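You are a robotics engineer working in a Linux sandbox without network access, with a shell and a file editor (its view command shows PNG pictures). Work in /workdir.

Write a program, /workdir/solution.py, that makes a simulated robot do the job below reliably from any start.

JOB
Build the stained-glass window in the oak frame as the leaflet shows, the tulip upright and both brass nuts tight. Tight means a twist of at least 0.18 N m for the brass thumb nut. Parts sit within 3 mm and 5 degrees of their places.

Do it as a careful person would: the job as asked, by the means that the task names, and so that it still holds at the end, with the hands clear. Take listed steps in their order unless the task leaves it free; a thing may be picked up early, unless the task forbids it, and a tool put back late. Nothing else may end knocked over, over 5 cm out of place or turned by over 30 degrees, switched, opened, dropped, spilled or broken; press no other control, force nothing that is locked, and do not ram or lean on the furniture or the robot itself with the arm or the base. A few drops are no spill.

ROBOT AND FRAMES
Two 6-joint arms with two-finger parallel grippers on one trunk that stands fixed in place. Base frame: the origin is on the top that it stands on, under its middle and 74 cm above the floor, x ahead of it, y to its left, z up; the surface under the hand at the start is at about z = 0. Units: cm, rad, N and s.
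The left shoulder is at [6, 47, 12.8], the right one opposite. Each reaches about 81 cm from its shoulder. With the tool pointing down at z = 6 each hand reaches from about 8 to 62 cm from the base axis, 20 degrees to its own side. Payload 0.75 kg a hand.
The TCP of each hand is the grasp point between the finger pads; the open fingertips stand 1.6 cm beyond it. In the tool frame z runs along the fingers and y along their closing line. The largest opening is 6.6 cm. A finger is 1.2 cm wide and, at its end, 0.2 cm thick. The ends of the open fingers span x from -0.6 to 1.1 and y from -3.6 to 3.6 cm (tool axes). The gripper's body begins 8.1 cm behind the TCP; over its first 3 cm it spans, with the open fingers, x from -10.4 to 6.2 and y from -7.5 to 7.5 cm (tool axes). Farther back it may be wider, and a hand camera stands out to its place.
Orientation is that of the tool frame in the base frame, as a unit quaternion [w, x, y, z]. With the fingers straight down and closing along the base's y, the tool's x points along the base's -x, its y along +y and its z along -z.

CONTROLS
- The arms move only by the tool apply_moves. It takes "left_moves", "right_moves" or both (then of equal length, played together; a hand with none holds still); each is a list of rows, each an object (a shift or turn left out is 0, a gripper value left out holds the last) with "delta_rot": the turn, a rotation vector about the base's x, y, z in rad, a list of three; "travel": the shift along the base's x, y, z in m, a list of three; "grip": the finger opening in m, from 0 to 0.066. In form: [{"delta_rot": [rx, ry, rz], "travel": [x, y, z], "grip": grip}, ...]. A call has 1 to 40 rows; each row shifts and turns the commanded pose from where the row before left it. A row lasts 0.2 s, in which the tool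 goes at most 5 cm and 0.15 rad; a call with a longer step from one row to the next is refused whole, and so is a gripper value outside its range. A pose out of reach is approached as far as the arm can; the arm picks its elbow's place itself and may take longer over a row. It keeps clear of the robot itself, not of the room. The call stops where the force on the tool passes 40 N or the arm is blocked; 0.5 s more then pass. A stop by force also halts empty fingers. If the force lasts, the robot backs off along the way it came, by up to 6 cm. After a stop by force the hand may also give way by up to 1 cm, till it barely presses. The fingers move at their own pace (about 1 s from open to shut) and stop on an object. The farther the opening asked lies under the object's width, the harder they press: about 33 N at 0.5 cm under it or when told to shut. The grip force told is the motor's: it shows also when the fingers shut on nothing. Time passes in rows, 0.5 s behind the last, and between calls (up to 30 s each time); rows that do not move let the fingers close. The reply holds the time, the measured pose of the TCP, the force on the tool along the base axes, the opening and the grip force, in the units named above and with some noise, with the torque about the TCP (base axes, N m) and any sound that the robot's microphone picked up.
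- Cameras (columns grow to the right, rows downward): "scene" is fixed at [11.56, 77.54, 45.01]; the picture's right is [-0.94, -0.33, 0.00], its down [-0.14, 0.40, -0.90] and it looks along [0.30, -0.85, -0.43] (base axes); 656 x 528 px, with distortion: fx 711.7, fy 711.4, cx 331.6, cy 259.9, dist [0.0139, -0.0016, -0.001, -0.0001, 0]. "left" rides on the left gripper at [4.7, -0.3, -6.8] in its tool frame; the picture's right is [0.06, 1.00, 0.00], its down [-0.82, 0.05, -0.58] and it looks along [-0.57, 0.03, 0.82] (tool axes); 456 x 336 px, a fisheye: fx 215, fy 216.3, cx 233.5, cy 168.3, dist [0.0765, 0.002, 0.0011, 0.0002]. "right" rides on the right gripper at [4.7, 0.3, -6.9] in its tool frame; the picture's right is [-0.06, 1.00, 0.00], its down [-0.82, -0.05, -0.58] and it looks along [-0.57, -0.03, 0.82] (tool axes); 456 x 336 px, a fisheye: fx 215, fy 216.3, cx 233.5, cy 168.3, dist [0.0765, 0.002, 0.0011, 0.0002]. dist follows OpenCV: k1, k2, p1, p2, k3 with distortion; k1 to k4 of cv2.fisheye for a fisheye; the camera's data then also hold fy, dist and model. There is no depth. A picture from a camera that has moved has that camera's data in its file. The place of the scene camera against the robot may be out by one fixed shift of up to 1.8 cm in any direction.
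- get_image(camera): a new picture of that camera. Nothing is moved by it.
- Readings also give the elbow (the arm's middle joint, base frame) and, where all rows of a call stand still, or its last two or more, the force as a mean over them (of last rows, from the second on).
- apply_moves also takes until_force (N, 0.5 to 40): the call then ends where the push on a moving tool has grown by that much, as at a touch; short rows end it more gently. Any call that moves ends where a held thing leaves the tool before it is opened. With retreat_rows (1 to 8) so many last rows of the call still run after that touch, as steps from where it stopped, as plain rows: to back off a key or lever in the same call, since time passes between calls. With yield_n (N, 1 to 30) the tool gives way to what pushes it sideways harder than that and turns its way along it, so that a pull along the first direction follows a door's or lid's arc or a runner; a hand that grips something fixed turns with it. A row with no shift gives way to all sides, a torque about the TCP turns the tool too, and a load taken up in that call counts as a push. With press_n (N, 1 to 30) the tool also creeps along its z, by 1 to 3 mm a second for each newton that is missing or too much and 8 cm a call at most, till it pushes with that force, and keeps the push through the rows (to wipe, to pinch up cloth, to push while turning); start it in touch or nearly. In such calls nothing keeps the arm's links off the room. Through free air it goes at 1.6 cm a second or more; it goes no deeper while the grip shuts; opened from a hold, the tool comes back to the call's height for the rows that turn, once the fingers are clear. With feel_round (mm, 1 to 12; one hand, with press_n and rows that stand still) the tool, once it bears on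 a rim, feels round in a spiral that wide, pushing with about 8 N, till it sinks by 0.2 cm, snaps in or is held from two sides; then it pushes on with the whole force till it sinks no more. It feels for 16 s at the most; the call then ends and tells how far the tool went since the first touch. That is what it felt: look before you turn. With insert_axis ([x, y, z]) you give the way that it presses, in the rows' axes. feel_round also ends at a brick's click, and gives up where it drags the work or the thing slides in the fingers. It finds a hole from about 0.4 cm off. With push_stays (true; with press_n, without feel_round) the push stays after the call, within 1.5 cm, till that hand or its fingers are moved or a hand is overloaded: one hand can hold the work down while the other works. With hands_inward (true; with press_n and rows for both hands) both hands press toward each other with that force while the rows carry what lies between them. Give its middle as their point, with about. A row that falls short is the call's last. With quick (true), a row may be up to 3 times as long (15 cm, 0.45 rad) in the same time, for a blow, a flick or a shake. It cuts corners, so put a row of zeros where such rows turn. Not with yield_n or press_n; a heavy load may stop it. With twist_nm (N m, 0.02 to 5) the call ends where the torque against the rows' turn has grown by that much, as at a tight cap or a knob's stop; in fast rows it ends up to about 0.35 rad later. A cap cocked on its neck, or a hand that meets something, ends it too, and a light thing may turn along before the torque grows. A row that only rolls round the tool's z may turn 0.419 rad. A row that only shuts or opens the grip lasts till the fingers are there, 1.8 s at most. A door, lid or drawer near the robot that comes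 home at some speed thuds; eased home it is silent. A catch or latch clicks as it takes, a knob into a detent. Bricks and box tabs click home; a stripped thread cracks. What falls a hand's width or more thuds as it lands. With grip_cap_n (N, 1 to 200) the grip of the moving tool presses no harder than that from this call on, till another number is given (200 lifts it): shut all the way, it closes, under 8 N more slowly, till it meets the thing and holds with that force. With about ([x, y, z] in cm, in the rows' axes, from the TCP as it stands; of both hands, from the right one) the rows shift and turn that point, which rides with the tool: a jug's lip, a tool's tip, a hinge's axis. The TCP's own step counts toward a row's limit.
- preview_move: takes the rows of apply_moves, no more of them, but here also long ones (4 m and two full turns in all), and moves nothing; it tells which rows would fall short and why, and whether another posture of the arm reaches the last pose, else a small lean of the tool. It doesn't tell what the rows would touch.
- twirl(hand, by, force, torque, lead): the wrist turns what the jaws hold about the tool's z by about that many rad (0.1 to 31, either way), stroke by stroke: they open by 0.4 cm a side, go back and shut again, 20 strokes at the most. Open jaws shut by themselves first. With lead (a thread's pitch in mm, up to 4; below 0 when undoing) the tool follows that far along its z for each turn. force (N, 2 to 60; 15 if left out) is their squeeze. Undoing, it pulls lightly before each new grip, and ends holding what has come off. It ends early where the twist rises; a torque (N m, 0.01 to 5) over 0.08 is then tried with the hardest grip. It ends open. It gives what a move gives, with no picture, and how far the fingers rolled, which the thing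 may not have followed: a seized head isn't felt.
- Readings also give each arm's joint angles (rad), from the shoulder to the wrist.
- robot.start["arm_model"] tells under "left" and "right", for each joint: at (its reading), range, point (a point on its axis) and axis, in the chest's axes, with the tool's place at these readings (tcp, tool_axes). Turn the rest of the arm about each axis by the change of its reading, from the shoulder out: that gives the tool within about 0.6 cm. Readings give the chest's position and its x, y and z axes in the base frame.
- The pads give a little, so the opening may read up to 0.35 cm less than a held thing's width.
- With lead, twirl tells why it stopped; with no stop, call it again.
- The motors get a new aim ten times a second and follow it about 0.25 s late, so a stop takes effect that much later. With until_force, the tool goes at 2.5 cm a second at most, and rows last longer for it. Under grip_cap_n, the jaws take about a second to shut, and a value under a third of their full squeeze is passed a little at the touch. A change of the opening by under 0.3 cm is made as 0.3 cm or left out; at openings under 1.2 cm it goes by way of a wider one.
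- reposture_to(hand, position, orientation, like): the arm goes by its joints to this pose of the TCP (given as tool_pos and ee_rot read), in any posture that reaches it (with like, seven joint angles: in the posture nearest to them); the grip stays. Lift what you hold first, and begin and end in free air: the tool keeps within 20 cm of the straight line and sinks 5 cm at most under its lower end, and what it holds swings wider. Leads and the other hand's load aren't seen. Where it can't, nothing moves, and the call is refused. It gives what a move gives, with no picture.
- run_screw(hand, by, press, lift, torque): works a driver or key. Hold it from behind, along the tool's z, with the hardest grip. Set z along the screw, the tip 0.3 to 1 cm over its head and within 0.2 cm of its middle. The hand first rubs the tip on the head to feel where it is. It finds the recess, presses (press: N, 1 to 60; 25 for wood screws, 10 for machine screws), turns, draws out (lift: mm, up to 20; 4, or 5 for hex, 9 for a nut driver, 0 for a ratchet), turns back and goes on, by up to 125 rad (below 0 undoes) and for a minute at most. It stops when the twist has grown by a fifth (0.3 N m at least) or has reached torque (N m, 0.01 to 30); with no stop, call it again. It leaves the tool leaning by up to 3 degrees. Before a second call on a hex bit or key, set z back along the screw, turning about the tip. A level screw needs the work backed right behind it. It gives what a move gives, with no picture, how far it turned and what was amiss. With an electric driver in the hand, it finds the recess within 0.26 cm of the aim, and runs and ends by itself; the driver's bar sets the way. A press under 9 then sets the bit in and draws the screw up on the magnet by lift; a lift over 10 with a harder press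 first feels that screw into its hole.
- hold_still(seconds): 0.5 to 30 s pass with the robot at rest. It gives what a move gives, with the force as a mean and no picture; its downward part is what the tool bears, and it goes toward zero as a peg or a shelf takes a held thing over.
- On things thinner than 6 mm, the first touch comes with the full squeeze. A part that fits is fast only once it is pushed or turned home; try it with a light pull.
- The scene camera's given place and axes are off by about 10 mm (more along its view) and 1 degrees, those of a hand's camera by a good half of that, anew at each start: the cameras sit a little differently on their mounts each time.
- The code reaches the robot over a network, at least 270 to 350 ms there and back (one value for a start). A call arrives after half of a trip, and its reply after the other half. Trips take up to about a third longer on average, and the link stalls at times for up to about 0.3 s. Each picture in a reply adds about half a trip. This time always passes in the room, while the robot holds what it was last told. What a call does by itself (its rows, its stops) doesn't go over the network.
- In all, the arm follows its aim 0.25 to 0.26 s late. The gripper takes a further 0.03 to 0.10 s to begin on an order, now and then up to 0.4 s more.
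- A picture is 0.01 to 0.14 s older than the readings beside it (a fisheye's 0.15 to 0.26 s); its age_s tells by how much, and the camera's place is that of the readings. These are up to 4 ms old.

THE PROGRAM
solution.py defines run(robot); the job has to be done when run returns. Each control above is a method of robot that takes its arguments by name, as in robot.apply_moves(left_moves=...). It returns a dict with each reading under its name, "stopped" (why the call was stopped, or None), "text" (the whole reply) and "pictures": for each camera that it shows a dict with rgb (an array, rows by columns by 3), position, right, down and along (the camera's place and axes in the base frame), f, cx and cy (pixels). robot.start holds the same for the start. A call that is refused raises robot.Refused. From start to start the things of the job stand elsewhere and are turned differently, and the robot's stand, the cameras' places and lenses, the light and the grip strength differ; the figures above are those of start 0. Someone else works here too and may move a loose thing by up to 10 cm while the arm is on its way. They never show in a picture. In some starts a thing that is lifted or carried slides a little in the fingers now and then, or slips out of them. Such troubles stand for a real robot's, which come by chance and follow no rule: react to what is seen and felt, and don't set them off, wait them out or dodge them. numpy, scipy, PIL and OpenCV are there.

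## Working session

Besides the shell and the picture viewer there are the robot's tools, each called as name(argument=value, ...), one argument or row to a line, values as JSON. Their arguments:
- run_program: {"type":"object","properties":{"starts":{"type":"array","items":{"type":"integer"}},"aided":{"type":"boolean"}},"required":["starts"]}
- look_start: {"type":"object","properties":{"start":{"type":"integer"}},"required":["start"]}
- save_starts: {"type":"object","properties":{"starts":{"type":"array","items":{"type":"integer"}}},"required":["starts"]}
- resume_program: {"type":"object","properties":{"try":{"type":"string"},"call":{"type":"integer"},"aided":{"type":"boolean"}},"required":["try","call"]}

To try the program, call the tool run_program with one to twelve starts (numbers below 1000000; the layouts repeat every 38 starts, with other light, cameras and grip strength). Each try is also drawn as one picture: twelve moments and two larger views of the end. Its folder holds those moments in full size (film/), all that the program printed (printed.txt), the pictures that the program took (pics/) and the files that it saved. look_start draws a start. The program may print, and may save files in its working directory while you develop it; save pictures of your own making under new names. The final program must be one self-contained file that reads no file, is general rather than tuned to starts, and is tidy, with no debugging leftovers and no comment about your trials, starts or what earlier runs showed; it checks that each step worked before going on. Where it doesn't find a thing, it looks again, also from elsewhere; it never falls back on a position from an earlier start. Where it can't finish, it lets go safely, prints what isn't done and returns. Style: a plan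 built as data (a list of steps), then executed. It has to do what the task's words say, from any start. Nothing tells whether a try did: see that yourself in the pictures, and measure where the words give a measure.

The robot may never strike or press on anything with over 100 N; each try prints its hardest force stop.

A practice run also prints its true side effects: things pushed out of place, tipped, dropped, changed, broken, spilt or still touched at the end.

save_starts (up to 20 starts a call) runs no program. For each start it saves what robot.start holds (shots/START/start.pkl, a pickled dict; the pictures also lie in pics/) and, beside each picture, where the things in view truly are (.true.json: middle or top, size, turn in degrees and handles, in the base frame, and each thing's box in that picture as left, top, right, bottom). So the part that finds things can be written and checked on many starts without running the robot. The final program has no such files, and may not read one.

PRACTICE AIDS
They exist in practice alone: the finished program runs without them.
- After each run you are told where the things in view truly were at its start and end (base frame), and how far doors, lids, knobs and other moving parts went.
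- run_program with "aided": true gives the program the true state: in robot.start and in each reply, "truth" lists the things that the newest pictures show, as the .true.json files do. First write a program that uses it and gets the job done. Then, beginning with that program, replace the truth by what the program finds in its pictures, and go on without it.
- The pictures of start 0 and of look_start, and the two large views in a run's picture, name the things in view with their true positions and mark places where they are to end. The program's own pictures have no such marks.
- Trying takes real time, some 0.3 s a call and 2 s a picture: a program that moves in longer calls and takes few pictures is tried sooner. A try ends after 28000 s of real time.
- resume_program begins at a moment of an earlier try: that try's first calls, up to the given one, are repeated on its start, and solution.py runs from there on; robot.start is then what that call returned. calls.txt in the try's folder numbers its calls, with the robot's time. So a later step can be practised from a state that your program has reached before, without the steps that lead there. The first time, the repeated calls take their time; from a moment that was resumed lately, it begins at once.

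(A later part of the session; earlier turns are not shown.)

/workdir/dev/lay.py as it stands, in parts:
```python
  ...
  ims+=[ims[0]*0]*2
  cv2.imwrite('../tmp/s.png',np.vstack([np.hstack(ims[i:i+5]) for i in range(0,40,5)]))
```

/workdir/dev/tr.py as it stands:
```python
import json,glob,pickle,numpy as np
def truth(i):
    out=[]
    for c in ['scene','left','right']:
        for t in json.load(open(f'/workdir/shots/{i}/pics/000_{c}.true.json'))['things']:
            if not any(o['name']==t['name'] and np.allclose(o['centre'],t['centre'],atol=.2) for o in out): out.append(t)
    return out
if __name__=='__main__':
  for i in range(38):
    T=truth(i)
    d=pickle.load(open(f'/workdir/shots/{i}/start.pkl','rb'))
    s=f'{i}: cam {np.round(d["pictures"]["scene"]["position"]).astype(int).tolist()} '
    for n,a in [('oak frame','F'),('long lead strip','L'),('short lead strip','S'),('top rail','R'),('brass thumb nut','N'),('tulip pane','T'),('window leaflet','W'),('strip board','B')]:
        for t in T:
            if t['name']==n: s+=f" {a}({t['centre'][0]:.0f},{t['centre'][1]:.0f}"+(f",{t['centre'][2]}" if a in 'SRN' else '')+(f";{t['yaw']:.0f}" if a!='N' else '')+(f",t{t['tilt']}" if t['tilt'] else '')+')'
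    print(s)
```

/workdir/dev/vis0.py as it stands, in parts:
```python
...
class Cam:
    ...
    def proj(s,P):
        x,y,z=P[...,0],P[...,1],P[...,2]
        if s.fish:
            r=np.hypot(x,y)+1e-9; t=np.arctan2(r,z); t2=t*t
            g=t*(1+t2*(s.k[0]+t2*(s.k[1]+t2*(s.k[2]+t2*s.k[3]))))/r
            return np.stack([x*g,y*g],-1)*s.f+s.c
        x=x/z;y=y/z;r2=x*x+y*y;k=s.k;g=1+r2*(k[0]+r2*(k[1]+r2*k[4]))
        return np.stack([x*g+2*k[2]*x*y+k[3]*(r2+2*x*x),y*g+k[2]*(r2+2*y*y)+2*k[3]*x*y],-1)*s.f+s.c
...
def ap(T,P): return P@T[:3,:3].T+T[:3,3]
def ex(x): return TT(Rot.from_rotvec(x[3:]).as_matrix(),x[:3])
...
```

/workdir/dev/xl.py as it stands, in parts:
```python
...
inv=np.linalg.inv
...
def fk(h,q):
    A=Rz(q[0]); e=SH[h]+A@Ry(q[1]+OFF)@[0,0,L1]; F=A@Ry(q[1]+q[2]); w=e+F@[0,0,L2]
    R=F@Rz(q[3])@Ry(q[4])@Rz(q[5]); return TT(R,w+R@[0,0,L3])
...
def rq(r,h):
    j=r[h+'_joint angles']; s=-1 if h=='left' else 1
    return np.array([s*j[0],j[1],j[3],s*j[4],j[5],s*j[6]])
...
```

run_program(
  starts=[0,38,10,20,13,27],
  aided=true,
)

```text
start 0: the program ran to its end; ended at 136 s after 102 calls; force stops 0; side effects: none; picture: runs/008_start0/film.png
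truly, at the start (base frame, cm): oak frame middle [36.8, -0.4, 11.0], turned -92.0 degrees; long lead strip middle [47.7, -19.9, 10.0], turned -90.0 degrees; long lead strip middle [47.7, -25.8, 10.0], turned -90.0 degrees; short lead strip middle [28.1, 8.2, 0.6], turned 92.0 degrees; short lead strip middle [19.1, -16.3, 0.6], turned -165.0 degrees; short lead strip middle [19.7, -3.6, 0.6], turned 44.0 degrees; blue pane middle [38.2, 26.2, 4.6], turned -79.0 degrees; leaf pane middle [28.3, 33.1, 4.6], turned -79.0 degrees; blue pane middle [20.0, 31.6, 4.6], turned -79.0 degrees; amber pane middle [29.9, 24.7, 4.6], turned -79.0 degrees; tulip pane middle [21.5, 23.1, 4.6], turned -79.0 degrees; amber pane middle [36.7, 34.7, 4.6], turned -79.0 degrees; top rail middle [37.4, -31.0, 1.8], turned 0.0 degrees; brass thumb nut middle [27.7, -39.6, 1.5], turned 78.0 degrees; brass thumb nut middle [14.2, -4.8, 1.5], turned 6.0 degrees; window leaflet middle [57.4, 17.5, 13.3], turned -88.0 degrees
truly, at the end (base frame, cm): oak frame middle [36.8, -0.4, 11.0], turned -92.0 degrees; long lead strip middle [47.7, -19.9, 10.0], turned -90.0 degrees; long lead strip middle [47.7, -25.8, 10.0], turned -90.0 degrees; short lead strip middle [28.1, 8.2, 0.6], turned 92.0 degrees; short lead strip middle [19.1, -16.3, 0.6], turned -165.0 degrees; short lead strip middle [19.7, -3.6, 0.6], turned 44.0 degrees; blue pane middle [38.2, 26.2, 4.6], turned -79.0 degrees; leaf pane middle [28.3, 33.1, 4.6], turned -79.0 degrees; blue pane middle [20.0, 31.6, 4.6], turned -79.0 degrees; amber pane middle [29.9, 24.7, 4.6], turned -79.0 degrees; tulip pane middle [21.5, 23.1, 4.6], turned -79.0 degrees; amber pane middle [36.7, 34.7, 4.6], turned -79.0 degrees; top rail middle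 [37.4, -31.0, 1.8], turned 0.0 degrees; brass thumb nut middle [27.7, -39.6, 1.5], turned 78.0 degrees; brass thumb nut middle [14.2, -4.8, 1.5], turned 6.0 degrees; burr shaft middle [41.5, 52.5, 7.5], turned -90.0 degrees
[-0.63389633 -0.28361208  1.99467231  0.24933573  1.7942656  -0.59084342]

start 38: the program ran to its end; ended at 137 s after 82 calls; force stops 0; side effects: none; picture: runs/008_start38/film.png
truly, at the start (base frame, cm): oak frame middle [36.8, -0.4, 11.0], turned -92.0 degrees; long lead strip middle [47.7, -19.9, 10.0], turned -90.0 degrees; long lead strip middle [47.7, -25.8, 10.0], turned -90.0 degrees; short lead strip middle [28.1, 8.2, 0.6], turned 92.0 degrees; short lead strip middle [19.1, -16.3, 0.6], turned -165.0 degrees; short lead strip middle [19.7, -3.6, 0.6], turned 44.0 degrees; blue pane middle [38.2, 26.2, 4.6], turned -79.0 degrees; leaf pane middle [28.3, 33.1, 4.6], turned -79.0 degrees; blue pane middle [20.0, 31.6, 4.6], turned -79.0 degrees; amber pane middle [29.9, 24.7, 4.6], turned -79.0 degrees; tulip pane middle [21.5, 23.1, 4.6], turned -79.0 degrees; amber pane middle [36.7, 34.7, 4.6], turned -79.0 degrees; top rail middle [37.4, -31.0, 1.8], turned 0.0 degrees; brass thumb nut middle [27.7, -39.6, 1.5], turned 78.0 degrees; brass thumb nut middle [14.2, -4.8, 1.5], turned 6.0 degrees; pane rack middle [29.1, 28.9, 1.0], turned -79.0 degrees
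truly, at the end (base frame, cm): oak frame middle [36.8, -0.4, 11.0], turned -92.0 degrees; long lead strip middle [47.7, -19.9, 10.0], turned -90.0 degrees; long lead strip middle [47.7, -25.8, 10.0], turned -90.0 degrees; short lead strip middle [28.1, 8.2, 0.6], turned 92.0 degrees; short lead strip middle [19.1, -16.3, 0.6], turned -165.0 degrees; short lead strip middle [19.7, -3.6, 0.6], turned 44.0 degrees; blue pane middle [38.2, 26.2, 4.6], turned -79.0 degrees; leaf pane middle [28.3, 33.1, 4.6], turned -79.0 degrees; blue pane middle [20.0, 31.6, 4.6], turned -79.0 degrees; amber pane middle [29.9, 24.7, 4.6], turned -79.0 degrees; tulip pane middle [21.5, 23.1, 4.6], turned -79.0 degrees; amber pane middle [36.7, 34.7, 4.6], turned -79.0 degrees; top rail middle [37.4, -31.0, 1.8], turned 0.0 degrees; brass thumb nut middle [27.7, -39.6, 1.5], turned 78.0 degrees; brass thumb nut middle [14.2, -4.8, 1.5], turned 6.0 degrees; crank middle [29.2, 52.5, 3.0], turned 0.0 degrees
STOP stopped in row 4 (right hand): the arm was blocked (upper arm on something outside); the commanded pose is now the measured one
STOP stopped in row 3 (right hand): the arm was blocked (upper arm on something outside); the commanded pose is now the measured one
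STOP stopped in row 40 (right hand): the arm was blocked (upper arm on something outside); the commanded pose is now the measured one
STOP stopped in row 4 (right hand): the arm was blocked (upper arm on something outside); the commanded pose is now the measured one

start 10: the program ran to its end; ended at 141 s after 94 calls; force stops 0; side effects: none; picture: runs/008_start10/film.png
truly, at the start (base frame, cm): oak frame middle [31.5, -7.4, 11.0], turned -89.0 degrees; long lead strip middle [42.3, -26.2, 10.0], turned -91.0 degrees; long lead strip middle [42.1, -32.1, 10.0], turned -91.0 degrees; short lead strip middle [18.0, -4.1, 0.6], turned -16.0 degrees; short lead strip middle [20.7, 4.8, 0.6], turned 104.0 degrees; short lead strip middle [15.1, -15.8, 0.6], turned 5.0 degrees; blue pane middle [37.5, 17.0, 4.6], turned -117.0 degrees; leaf pane middle [33.9, 28.5, 4.6], turned -117.0 degrees; blue pane middle [26.4, 32.4, 4.6], turned -117.0 degrees; amber pane middle [30.0, 20.9, 4.6], turned -117.0 degrees; tulip pane middle [22.4, 24.7, 4.6], turned -117.0 degrees; amber pane middle [41.5, 24.6, 4.6], turned -117.0 degrees; top rail middle [28.9, -42.3, 1.0], turned 178.0 degrees; brass thumb nut middle [42.9, 0.3, 1.5], turned -103.0 degrees; brass thumb nut middle [24.5, -26.9, 2.3], turned 34.0 degrees; strip board middle [31.9, -31.2, 1.9], turned -91.0 degrees
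truly, at the end (base frame, cm): oak frame middle [31.5, -7.4, 11.0], turned -89.0 degrees; long lead strip middle [42.3, -26.2, 10.0], turned -91.0 degrees; long lead strip middle [42.1, -32.1, 10.0], turned -91.0 degrees; short lead strip middle [18.0, -4.1, 0.6], turned -16.0 degrees; short lead strip middle [20.7, 4.8, 0.6], turned 104.0 degrees; short lead strip middle [15.1, -15.8, 0.6], turned 5.0 degrees; blue pane middle [37.5, 17.0, 4.6], turned -117.0 degrees; leaf pane middle [33.9, 28.5, 4.6], turned -117.0 degrees; blue pane middle [26.4, 32.4, 4.6], turned -117.0 degrees; amber pane middle [30.0, 20.9, 4.6], turned -117.0 degrees; tulip pane middle [22.4, 24.7, 4.6], turned -117.0 degrees; amber pane middle [41.5, 24.6, 4.6], turned -117.0 degrees; top rail middle [28.9, -42.3, 1.0], turned 178.0 degrees; brass thumb nut middle [42.9, 0.3, 1.5], turned -103.0 degrees; brass thumb nut middle [24.5, -26.9, 2.3], turned 34.0 degrees; strip board middle [31.9, -31.2, 1.9], turned -91.0 degrees

start 20: the program ran to its end; ended at 158 s after 95 calls; force stops 0; side effects: none; picture: runs/008_start20/film.png
truly, at the start (base frame, cm): oak frame middle [34.8, -3.4, 11.0], turned -91.0 degrees; long lead strip middle [48.4, -24.5, 10.0], turned -79.0 degrees; long lead strip middle [49.5, -30.3, 10.0], turned -79.0 degrees; short lead strip middle [22.4, -15.9, 0.6], turned 24.0 degrees; short lead strip middle [19.7, -24.8, 0.6], turned -100.0 degrees; short lead strip middle [46.2, -12.8, 0.6], turned 113.0 degrees; blue pane middle [40.8, 21.0, 4.6], turned -97.0 degrees; leaf pane middle [33.4, 30.5, 4.6], turned -97.0 degrees; blue pane middle [24.9, 31.5, 4.6], turned -97.0 degrees; amber pane middle [32.3, 22.0, 4.6],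 turned -97.0 degrees; tulip pane middle [23.9, 23.0, 4.6], turned -97.0 degrees; amber pane middle [41.8, 29.5, 4.6], turned -97.0 degrees; top rail middle [30.4, -43.3, 1.4], turned -12.0 degrees; brass thumb nut middle [56.4, -8.8, 1.5], turned -7.0 degrees; brass thumb nut middle [25.1, 7.0, 1.5], turned 131.0 degrees; strip board middle [39.3, -31.6, 1.9], turned -79.0 degrees
truly, at the end (base frame, cm): oak frame middle [34.8, -3.4, 11.0], turned -91.0 degrees; long lead strip middle [47.3, -34.6, 10.0], turned -93.0 degrees; long lead strip middle [47.0, -40.5, 10.0], turned -93.0 degrees; short lead strip middle [22.4, -15.9, 0.6], turned 24.0 degrees; short lead strip middle [19.7, -24.8, 0.6], turned -100.0 degrees; short lead strip middle [46.2, -12.8, 0.6], turned 113.0 degrees; blue pane middle [40.8, 21.0, 4.6], turned -97.0 degrees; leaf pane middle [33.4, 30.5, 4.6], turned -97.0 degrees; blue pane middle [24.9, 31.5, 4.6], turned -97.0 degrees; amber pane middle [32.3, 22.0, 4.6], turned -97.0 degrees; tulip pane middle [23.9, 23.0, 4.6], turned -97.0 degrees; amber pane middle [41.8, 29.5, 4.6], turned -97.0 degrees; top rail middle [29.0, -46.8, 1.4], turned -3.0 degrees; brass thumb nut middle [56.4, -8.8, 1.5], turned -7.0 degrees; brass thumb nut middle [25.1, 7.0, 1.5], turned 131.0 degrees; strip board middle [36.8, -39.3, 1.9], turned -93.0 degrees
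STOP stopped in row 6 (right hand): the arm was blocked; the commanded pose is now the measured one
STOP stopped in row 6 (right hand): the arm was blocked (upper arm on something outside); the commanded pose is now the measured one
STOP stopped in row 19 (right hand): the arm was blocked; the commanded pose is now the measured one

start 13: the program ran to its end; ended at 158 s after 93 calls; force stops 0; side effects: none; picture: runs/008_start13/film.png
truly, at the start (base frame, cm): oak frame middle [34.0, -5.6, 11.0], turned -174.0 degrees; long lead strip middle [50.5, -26.9, 10.0], turned -99.0 degrees; long lead strip middle [49.7, -32.7, 10.0], turned -99.0 degrees; short lead strip middle [18.9, 6.9, 0.6], turned 27.0 degrees; short lead strip middle [18.2, -21.3, 0.6], turned 46.0 degrees; short lead strip middle [37.5, -17.1, 0.6], turned 172.0 degrees; blue pane middle [39.3, 26.1, 4.6], turned -75.0 degrees; leaf pane middle [28.8, 32.1, 4.6], turned -75.0 degrees; blue pane middle [20.6, 29.9, 4.6], turned -75.0 degrees; amber pane middle [31.1, 23.8, 4.6], turned -75.0 degrees; tulip pane middle [22.9, 21.6, 4.6], turned -75.0 degrees; amber pane middle [37.0, 34.4, 4.6], turned -75.0 degrees; top rail middle [32.9, -40.3, 1.4], turned -28.0 degrees; brass thumb nut middle [37.1, 5.5, 1.5], turned -95.0 degrees; brass thumb nut middle [44.3, -16.9, 1.5], turned -69.0 degrees; pane rack middle [30.0, 28.0, 1.0], turned -75.0 degrees
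truly, at the end (base frame, cm): oak frame middle [34.0, -5.6, 11.0], turned -174.0 degrees; long lead strip middle [50.5, -26.9, 10.0], turned -99.0 degrees; long lead strip middle [49.7, -32.7, 10.0], turned -99.0 degrees; short lead strip middle [18.9, 6.9, 0.6], turned 27.0 degrees; short lead strip middle [18.2, -21.3, 0.6], turned 46.0 degrees; short lead strip middle [37.5, -17.1, 0.6], turned 172.0 degrees; blue pane middle [39.3, 26.1, 4.6], turned -75.0 degrees; leaf pane middle [28.8, 32.1, 4.6], turned -75.0 degrees; blue pane middle [20.6, 29.9, 4.6], turned -75.0 degrees; amber pane middle [31.1, 23.8, 4.6], turned -75.0 degrees; tulip pane middle [22.9, 21.6, 4.6], turned -75.0 degrees; amber pane middle [37.0, 34.4, 4.6], turned -75.0 degrees; top rail middle [32.9, -40.3, 1.4], turned -28.0 degrees; brass thumb nut middle [37.1, 5.5, 1.5], turned -95.0 degrees; brass thumb nut middle [44.3, -16.9, 1.5], turned -69.0 degrees; burr shaft middle [41.5, 52.5, 7.5], turned -90.0 degrees
STOP stopped in row 7 (right hand): the arm was blocked (upper arm on something outside); the commanded pose is now the measured one
STOP stopped in row 10 (right hand): the arm was blocked (upper arm on something outside); the commanded pose is now the measured one
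STOP stopped in row 24 (right hand): the arm was blocked (upper arm on something outside); the commanded pose is now the measured one
STOP stopped in row 5 (right hand): the arm was blocked (upper arm on something outside); the commanded pose is now the measured one
STOP stopped in row 7 (right hand): the arm was blocked (upper arm on something outside); the commanded pose is now the measured one
STOP stopped in row 3 (right hand): the arm was blocked (upper arm on something outside); the commanded pose is now the measured one
STOP stopped in row 13 (right hand): the arm was blocked; the commanded pose is now the measured one

start 27: the program ran to its end; ended at 158 s after 93 calls; force stops 0; side effects: none; picture: runs/008_start27/film.png
truly, at the start (base frame, cm): oak frame middle [33.9, 0.4, 11.0], turned -166.0 degrees; long lead strip middle [43.6, -20.5, 10.0], turned -87.0 degrees; long lead strip middle [43.9, -26.4, 10.0], turned -87.0 degrees; short lead strip middle [14.2, 1.9, 0.6], turned -138.0 degrees; short lead strip middle [24.7, -27.2, 1.4], turned 45.0 degrees; short lead strip middle [33.2, -13.2, 0.6], turned -151.0 degrees; blue pane middle [44.4, 17.0, 4.6], turned -102.0 degrees; leaf pane middle [37.9, 27.2, 4.6], turned -102.0 degrees; blue pane middle [29.6, 29.0, 4.6], turned -102.0 degrees; amber pane middle [36.1, 18.8, 4.6], turned -102.0 degrees; tulip pane middle [27.8, 20.6, 4.6], turned -102.0 degrees; amber pane middle [46.2, 25.4, 4.6], turned -102.0 degrees; top rail middle [43.5, -39.3, 1.0], turned -170.0 degrees; brass thumb nut middle [6.9, -13.7, 1.5], turned -43.0 degrees; brass thumb nut middle [54.0, -4.5, 1.5], turned -47.0 degrees; pane rack middle [37.0, 23.0, 1.0], turned -102.0 degrees
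truly, at the end (base frame, cm): oak frame middle [33.9, 0.4, 11.0], turned -166.0 degrees; long lead strip middle [43.6, -20.5, 10.0], turned -87.0 degrees; long lead strip middle [43.9, -26.4, 10.0], turned -87.0 degrees; short lead strip middle [14.2, 1.9, 0.6], turned -138.0 degrees; short lead strip middle [24.7, -27.2, 1.4], turned 45.0 degrees; short lead strip middle [33.2, -13.2, 0.6], turned -151.0 degrees; blue pane middle [44.4, 17.0, 4.6], turned -102.0 degrees; leaf pane middle [37.9, 27.2, 4.6], turned -102.0 degrees; blue pane middle [29.6, 29.0, 4.6], turned -102.0 degrees; amber pane middle [36.1, 18.8, 4.6], turned -102.0 degrees; tulip pane middle [27.8, 20.6, 4.6], turned -102.0 degrees; amber pane middle [46.2, 25.4, 4.6], turned -102.0 degrees; top rail middle [43.5, -39.3, 1.0], turned -170.0 degrees; brass thumb nut middle [6.9, -13.7, 1.5], turned -43.0 degrees; brass thumb nut middle [54.0, -4.5, 1.5], turned -47.0 degrees; strip board middle [33.6, -26.3, 1.9], turned -87.0 degrees
STOP stopped in row 5 (right hand): the arm was blocked (upper arm on something outside); the commanded pose is now the measured one
STOP stopped in row 3 (right hand): the arm was blocked (upper arm on something outside); the commanded pose is now the measured one
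STOP stopped in row 6 (right hand): the arm was blocked (upper arm on something outside); the commanded pose is now the measured one
STOP stopped in row 15 (right hand): the arm was blocked (upper arm on something outside); the commanded pose is now the measured one
STOP stopped in row 5 (right hand): the arm was blocked (upper arm on something outside); the commanded pose is now the measured one
STOP stopped in row 18 (right hand): the arm was blocked (upper arm on something outside); the commanded pose is now the measured one
STOP stopped in row 3 (right hand): the arm was blocked (upper arm on something outside); the commanded pose is now the measured one
```

```bash
cd /workdir; python3 - <<'E'
import pickle,sys,numpy as np
sys.path.insert(0,'dev')
from xl import *
np.set_printoptions(precision=2,suppress=True,linewidth=200)
for s in (38,20,13,27,10):
    L=pickle.load(open(f'runs/008_start{s}/log.pkl','rb'))
    m=[]
    for i,l in enumerate(L):
        r=l['read']
        if r['stopped']: print(s,i,r['stopped'][:75],rq(r,'right')[:3],r['right_elbow'],r['right_tool_pos'])
        elif l['cam']=='right': m.append([*rq(r,'right')[:2],*r['right_elbow']])
    m=np.array(m);print('  ok:',m[np.argsort(m[:,2])[:3]].tolist())
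    if s==20: print([(i,[t['centre'][:2] for t in l['truth'] if t['name']=='long lead strip'][:1]) for i,l in enumerate(L)])
    m=np.array([[*rq(l['read'],'left')[:2],*l['read']['left_elbow']] for l in L if l['cam']=='left']);print('  left:',m[np.argsort(m[:,2])[:2]].round(2).tolist())
E
sed -n 1,6p runs/008_start20/calls.txt | cut -c1-200
```

```text
38 14 stopped in row 4 (right hand): the arm was blocked (upper arm on something  [ 0.65 -0.46  2.52] [-0.2, -51.81, 42.39] [35.4, -33.53, 14.69]
38 15 stopped in row 3 (right hand): the arm was blocked (upper arm on something  [ 0.66 -0.46  2.51] [-0.2, -51.81, 42.39] [35.75, -34.54, 15.17]
38 24 stopped in row 40 (right hand): the arm was blocked (upper arm on something [ 1.3  -0.38  1.99] [4.51, -52.41, 42.9] [31.15, -28.61, 36.27]
38 26 stopped in row 4 (right hand): the arm was blocked (upper arm on something  [ 0.72 -0.43  2.15] [0.49, -51.8, 42.5] [35.72, -28.75, 23.2]
  ok: [[0.571, -0.412, 0.49, -50.5, 42.7], [0.724, -0.328, 3.0, -49.71, 43.11], [-0.211, -0.286, 3.29, -46.4, 43.32]]
  left: [[0.26, -0.71, -8.61, 43.1, 39.41], [0.65, -0.58, -3.01, 40.1, 41.19]]
20 30 stopped in row 6 (right hand): the arm was blocked; the commanded pose is n [ 0.41 -0.58  2.8 ] [-4.59, -51.6, 41.11] [26.82, -25.06, 27.68]
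20 31 stopped in row 6 (right hand): the arm was blocked (upper arm on something  [ 0.41 -0.58  2.67] [-4.49, -51.61, 41.09] [23.85, -21.82, 28.7]
  ok: [[0.028, -0.887, -13.48, -47.49, 36.39], [0.117, -0.48, -2.5, -48.01, 42.19], [0.421, -0.372, 1.08, -49.22, 42.9]]
[(0, [[48.4, -24.5]]), (1, [[48.4, -24.5]]), (2, [[48.4, -24.5]]), (3, [[48.4, -24.5]]), (4, [[48.4, -24.5]]), (5, [[48.4, -24.5]]), (6, [[48.4, -24.5]]), (7, [[48.4, -24.5]]), (8, [[48.4, -24.5]]), (9, [[48.4, -24.5]]), (10, [[48.4, -24.5]]), (11, [[48.4, -24.5]]), (12, [[48.4, -24.5]]), (13, [[48.4, -24.5]]), (14, [[48.4, -24.5]]), (15, [[48.4, -24.5]]), (16, [[48.4, -24.5]]), (17, [[48.4, -24.5]]), (18, [[48.4, -24.5]]), (19, [[48.4, -24.5]]), (20, [[48.4, -24.5]]), (21, [[48.4, -24.5]]), (22, [[48.4, -24.5]]), (23, [[48.4, -24.5]]), (24, [[48.4, -24.5]]), (25, [[48.4, -24.5]]), (26, [[48.4, -24.5]]), (27, [[48.4, -24.5]]), (28, [[48.4, -24.5]]), (29, [[48.4, -24.5]]), (30, [[48.4, -24.5]]), (31, [[48.4, -24.5]]), (32, [[48.4, -24.5]]), (33, [[48.4, -24.5]]), (34, [[48.4, -24.5]]), (35, [[48.4, -24.5]]), (36, [[48.4, -24.5]]), (37, [[48.4, -24.5]]), (38, [[48.4, -24.5]]), (39, [[48.4, -24.5]]), (40, [[48.4, -24.5]]), (41, [[48.4, -24.5]]), (42, [[47.3, -34.6]]), (43, [[47.3, -34.6]])]
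  left: [[-0.89, -0.89, -6.3, 62.21, 36.42], [0.96, -0.96, -6.1, 29.82, 35.0]]
13 22 stopped in row 7 (right hand): the arm was blocked (upper arm on something  [ 0.5  -0.52  1.9 ] [-2.5, -51.6, 41.8] [30.44, -32.92, 29.26]
13 29 stopped in row 10 (right hand): the arm was blocked (upper arm on something [ 0.9  -0.37  1.95] [2.7, -51.2, 42.91] [26.29, -15.12, 28.09]
13 34 stopped in row 24 (right hand): the arm was blocked (upper arm on something [ 0.9  -0.37  1.18] [2.61, -51.19, 42.91] [19.56, -26.1, 45.92]
13 35 stopped in row 5 (right hand): the arm was blocked (upper arm on something  [ 0.9  -0.37  1.31] [2.69, -51.32, 42.91] [22.1, -26.41, 42.24]
13 36 stopped in row 7 (right hand): the arm was blocked (upper arm on something  [ 0.91 -0.37  1.51] [2.72, -51.21, 42.9] [28.32, -27.97, 37.57]
13 38 stopped in row 3 (right hand): the arm was blocked (upper arm on something  [ 1.21 -0.36  1.82] [4.22, -51.69, 43.01] [27.02, -20.41, 31.05]
13 43 stopped in row 13 (right hand): the arm was blocked; the commanded pose is  [ 1.12 -0.36  1.14] [3.8, -51.6, 43.01] [19.19, -22.35, 48.54]
  ok: [[-0.124, -0.539, -4.21, -45.7, 41.59], [0.473, -0.508, -2.29, -51.3, 41.9], [0.639, -0.38, 1.49, -50.3, 42.9]]
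  left: [[-0.94, -0.22, 5.49, 47.69, 43.39], [-1.34, -0.23, 5.7, 48.1, 43.38]]
27 22 stopped in row 5 (right hand): the arm was blocked (upper arm on something  [ 0.48 -0.56  1.88] [-3.7, -52.09, 41.3] [27.9, -33.0, 30.68]
27 23 stopped in row 3 (right hand): the arm was blocked (upper arm on something  [ 0.48 -0.56  1.97] [-3.8, -52.09, 41.29] [27.83, -30.63, 28.72]
27 31 stopped in row 6 (right hand): the arm was blocked (upper arm on something  [ 1.32 -0.38  1.36] [4.6, -52.42, 42.9] [19.28, -15.68, 46.76]
27 33 stopped in row 15 (right hand): the arm was blocked (upper arm on something [ 0.69 -0.45  2.44] [0.0, -51.9, 42.41] [20.28, -23.72, 13.43]
27 34 stopped in row 5 (right hand): the arm was blocked (upper arm on something  [ 0.74 -0.44  2.4 ] [0.61, -51.88, 42.52] [19.9, -24.32, 13.26]
27 42 stopped in row 18 (right hand): the arm was blocked (upper arm on something [ 0.83 -0.41  1.23] [1.49, -51.92, 42.7] [24.72, -26.26, 47.97]
27 43 stopped in row 3 (right hand): the arm was blocked (upper arm on something  [ 0.84 -0.41  1.28] [1.6, -51.9, 42.7] [25.99, -26.57, 46.17]
  ok: [[0.71, -0.438, 0.39, -51.81, 42.48], [0.522, -0.38, 1.18, -49.79, 42.89], [0.677, -0.234, 5.1, -47.71, 43.41]]
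  left: [[-0.45, -1.14, -16.39, 57.71, 30.68], [0.36, -0.68, -7.38, 41.91, 39.8]]
  ok: [[-0.063, -1.014, -16.31, -45.61, 33.71], [0.557, -0.33, 2.5, -49.2, 43.1], [0.164, -0.274, 3.71, -47.4, 43.29]]
  left: [[0.21, -0.46, -1.8, 45.3, 42.31], [0.55, -0.49, -1.72, 42.29, 42.0]]
1 3.5 s apply_moves
2 6.4 s apply_moves
3 10.0 s apply_moves
4 10.4 s get_image
5 12.8 s apply_moves
6 13.3 s get_image
```

View /workdir/runs/008_start20/film.png

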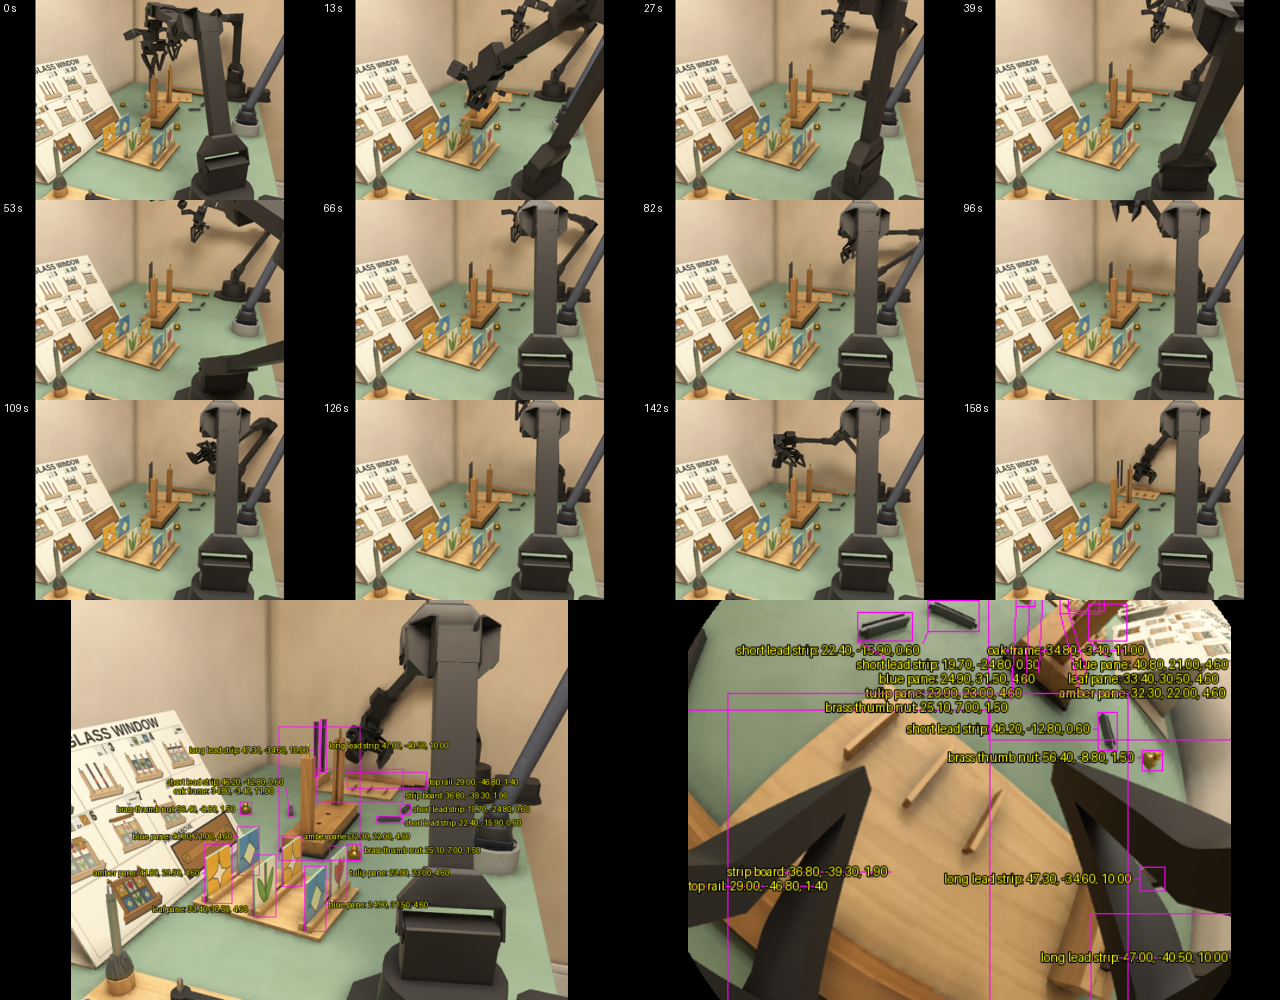

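```bash
cd /workdir; cat > dev/walls.py <<'E'
import sys,pickle,json
sys.path.insert(0,'dev')
from vis0 import *
ims=[]
for i in range(38):
    d=pickle.load(open(f'shots/{i}/start.pkl','rb'));c=Cam(d['pictures']['scene'])
    X,Y=np.meshgrid(np.arange(90,-90,-.8),np.arange(100,-30,-.8));P=np.stack([Y,X,0*X],-1);Pc=ap(inv(c.T),P);uv=c.proj(Pc).astype(np.float32);uv[(Pc[...,2]<5)|(np.hypot(Pc[...,0],Pc[...,1])>Pc[...,2])]=-9
    im=cv2.remap(np.ascontiguousarray(c.rgb[:,:,::-1]),uv[...,0],uv[...,1],cv2.INTER_LINEAR)
    for r in range(0,im.shape[0],4): im[r,int((90+61)/.8)]=(0,0,255)
    for r in range(0,im.shape[1],4): im[int((100-68)/.8),r]=(0,0,255)
    cv2.putText(im,str(i),(3,15),0,.5,(0,255,255),1);ims.append(im)
while len(ims)%8: ims.append(ims[0]*0)
cv2.imwrite('tmp/s.png',np.vstack([np.hstack(ims[i:i+8]) for i in range(0,40,8)]))
from tr import truth
import collections
n=collections.defaultdict(list)
for i in range(38):
    for t in truth(i):
        if not any(k in t['name'] for k in ('pane','strip','nut','rail','frame')): n[t['name']].append((i,t['centre'][:2],t['yaw']))
for k,v in n.items(): print(k,v[:14])
E
python3 dev/walls.py
```

```text
window leaflet [(0, [57.4, 17.5], -88.0), (17, [54.8, 15.7], -93.0), (29, [50.8, 16.1], -105.0)]
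burr shaft [(12, [36.5, 42.5], -90.0)]
spring [(12, [36.5, 48.0], -90.0)]
wooden grip [(14, [35.5, 47.0], -90.0)]
```

View /workdir/tmp/s.png

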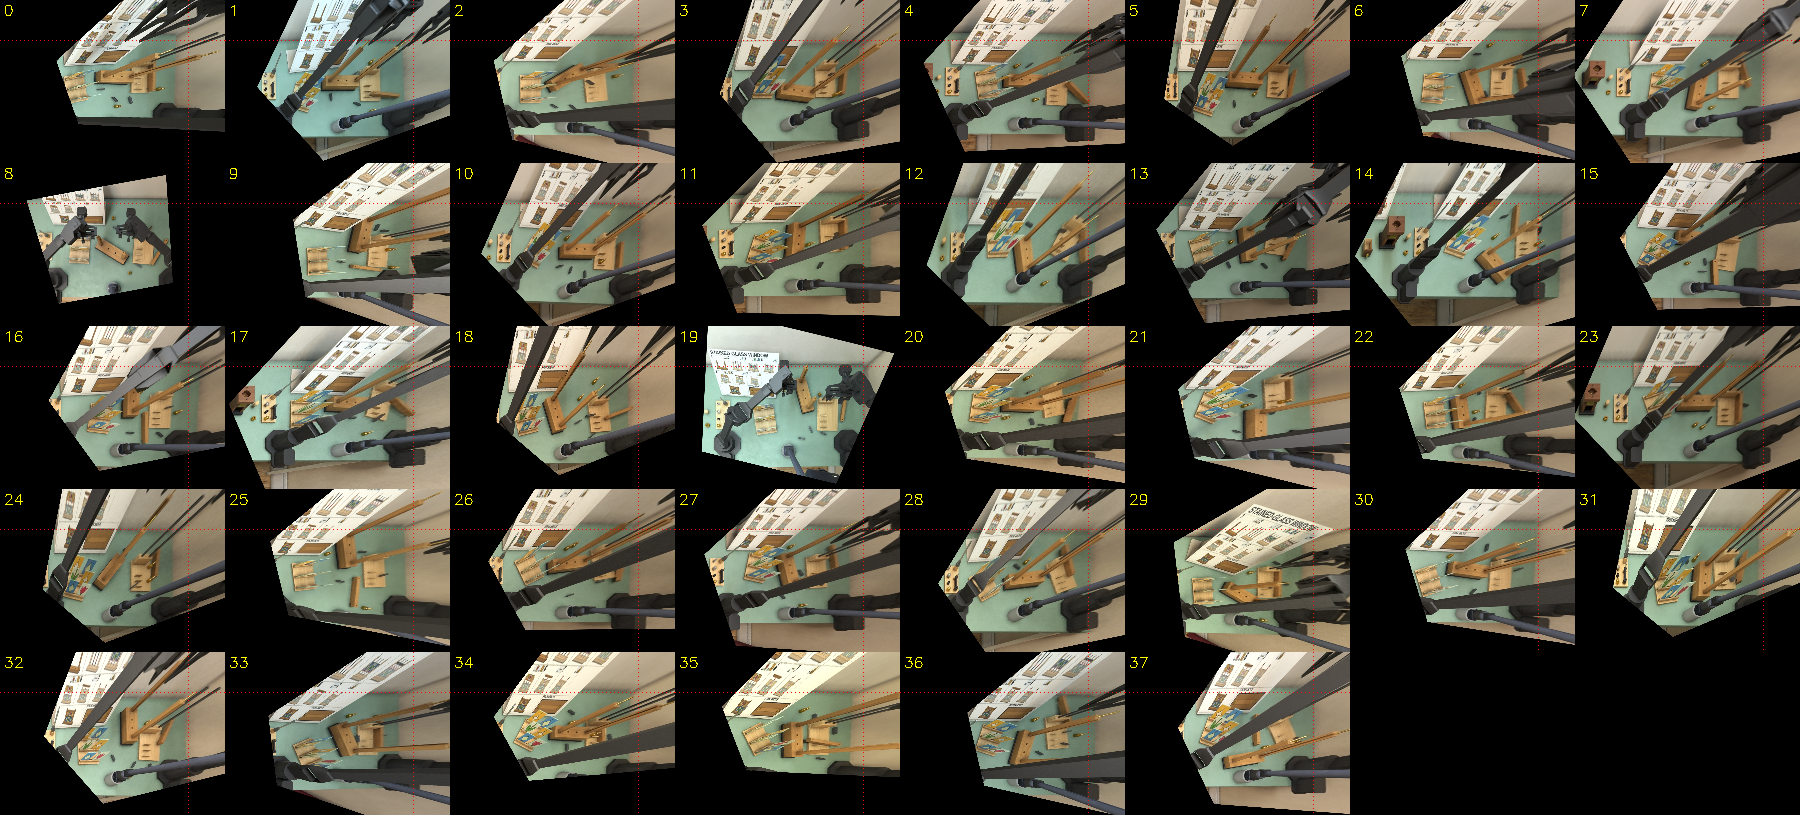

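```bash
cd /workdir
cat > dev/carve.py <<'E'
import sys,pickle
sys.path.insert(0,'dev')
from vis0 import *
from scipy.optimize import minimize
L=pickle.load(open('runs/008_start0/log.pkl','rb'));V=[l for l in L if l['tag']=='turn']
cam=Cam(V[0]['pic']);st=np.array([l['pic']['rgb'] for l in V]).astype(np.float32)
g=st.mean(3);bg=L[0]['pic']['rgb'].astype(np.float32).mean(2);bg=np.maximum(bg,np.percentile(g,90,axis=0))
M=[(gi<np.maximum(.5*bg+22,60))|(bg<85) for gi in g]
M=[cv2.morphologyEx(m.astype(np.uint8),cv2.MORPH_CLOSE,np.ones((3,3),np.uint8)) for m in M]
cv2.imwrite('tmp/s.png',np.vstack([np.hstack([V[i]['pic']['rgb'][:,:,::-1] for i in(3,30)]),np.hstack([np.dstack([M[i]*255]*3) for i in(3,30)])]))
pickle.dump((M,[rq(l['read'],'left') for l in V],[l['read']['left_grip_width'] for l in V]),open('tmp/turn.pkl','wb'))
print([l['read']['left_grip_width'] for l in V])
E
python3 dev/carve.py
```

```text
[6.6, 6.6, 6.6, 6.6, 6.6, 6.6, 6.6, 6.6, 6.6, 6.6, 6.6, 6.6, 6.6, 6.6, 6.6, 6.6, 6.6, 6.6, 6.6, 6.6, 6.6, 0.31, 0.31, 0.31, 0.31, 0.31, 0.31, 0.31, 0.31, 0.31, 0.31, 0.31, 0.31, 0.31, 0.31, 0.31, 0.31, 0.31, 0.31, 0.31, 0.31, 0.31]
```

View /workdir/tmp/s.png

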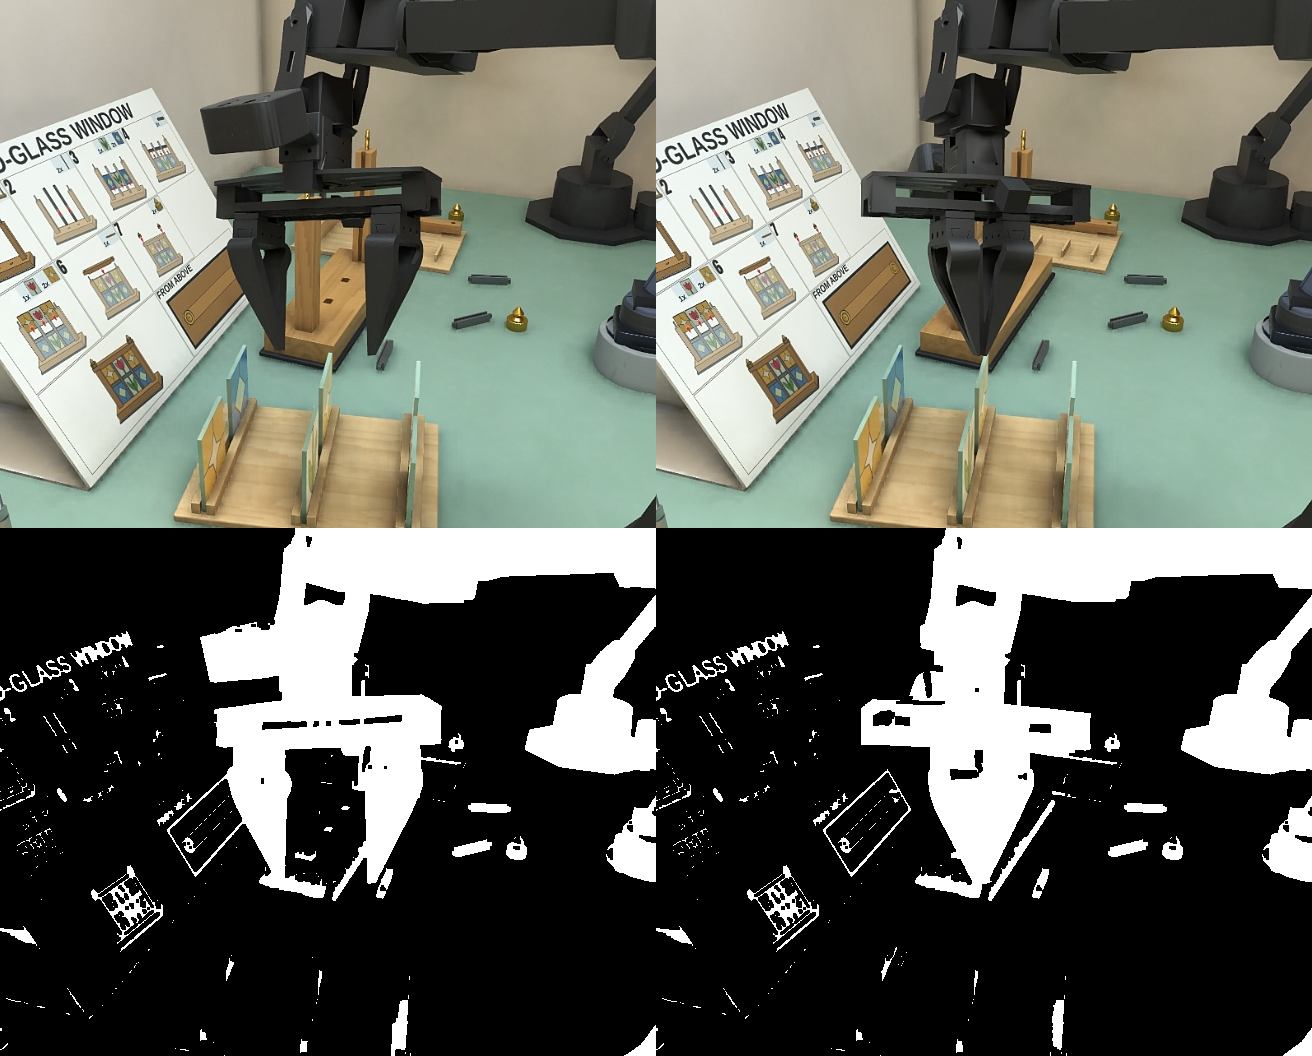

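```bash
cd /workdir; cat > dev/carve.py <<'E'
import sys,pickle
sys.path.insert(0,'dev')
from vis0 import *
from scipy.optimize import minimize
from scipy.ndimage import distance_transform_edt as edt
L=pickle.load(open('runs/008_start0/log.pkl','rb'));V=[l for l in L if l['tag']=='turn']
cam=Cam(V[0]['pic']);st=np.array([l['pic']['rgb'] for l in V]).astype(np.float32)
S=[]
for im in st:
    b=cv2.GaussianBlur(im,(0,0),.6);g=b.max(2)
    m=(g<92)|((g<135)&(b[...,0]-b[...,2]<9)&(b[...,1]-b[...,0]<14))
    m=cv2.morphologyEx(m.astype(np.uint8),cv2.MORPH_CLOSE,np.ones((3,3),np.uint8))>0
    S.append(np.where(m,-(edt(m)-.5),edt(~m)-.5).astype(np.float32))
Q=[rq(l['read'],'left') for l in V];F=[fk('left',q) for q in Q];A=F[10]
def hull(x,P,ids,k=0):
    C=inv(cam.T)@A@ex(x)@inv(A);o=[]
    for i in ids:
        uv=cam.proj(ap(C@F[i],P)).astype(np.float32);o.append(map_coordinates(S[i],[uv[...,1],uv[...,0]],order=1,mode='nearest'))
    return np.sort(o,0)[-1-k]
rng=np.random.default_rng(0);P=rng.uniform([-4,-8,-11],[4,8,3],(12000,3))
def cost(y):
    x=np.array([y[0],y[1],0,y[2]/20,y[3]/20,0])
    return -sum((1/(1+np.exp(np.clip(hull(x,P,ids),-20,20)))).sum() for ids in (range(21),range(21,42)))
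r=minimize(cost,np.zeros(4),method='Powell',options=dict(xtol=.01,ftol=1e-4,maxfev=260));y=r.x;print(y,r.fun)
x=np.array([y[0],y[1],0,y[2]/20,y[3]/20,0])
g=np.stack(np.meshgrid(np.arange(-13,8,.15),np.arange(-9,9,.15),np.arange(-20,4,.15),indexing='ij'),-1).astype(np.float32)
H=[np.concatenate([hull(x,g[i:i+10],ids,1) for i in range(0,len(g),10)]) for ids in (range(21),range(21,42))]
pickle.dump((x,H),open('tmp/hull.pkl','wb'))
E
time python3 dev/carve.py; cat > dev/carve2.py <<'E'
import pickle,numpy as np,cv2
x,H=pickle.load(open('tmp/hull.pkl','rb'));ax=[np.arange(-13,8,.15),np.arange(-9,9,.15),np.arange(-20,4,.15)]
def show(m,a,b):
    im=cv2.resize(m.T.astype(np.float32),None,fx=4,fy=4,interpolation=cv2.INTER_LINEAR);im=np.dstack([np.where(im<0,90,255)]*3).astype(np.uint8)
    for v in range(-20,20):
        u=int(((v-a[0])/.15+.5)*4)
        if 0<=u<im.shape[1]: im[:,u]=(0,0,255) if v%5==0 else (255,200,150)
        u=int(((v-b[0])/.15+.5)*4)
        if 0<=u<im.shape[0]: im[u]=(0,0,255) if v%5==0 else (255,200,150)
    return cv2.copyMakeBorder(im,0,640-im.shape[0],0,570-im.shape[1],0)
o=[[show(h.min(1),ax[0],ax[2]),show(h.min(0),ax[1],ax[2]),show(h[:,:,60:66].min(2),ax[0],ax[1])] for h in H]
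cv2.imwrite('tmp/s.png',np.vstack([np.hstack(r) for r in o]))
E
python3 dev/carve2.py
```

```text
[-2.63570205 -0.87966639 -0.76180003  0.7319479 ] -3879.9534
real	0m48.865s
user	0m44.676s
sys	0m1.240s
```

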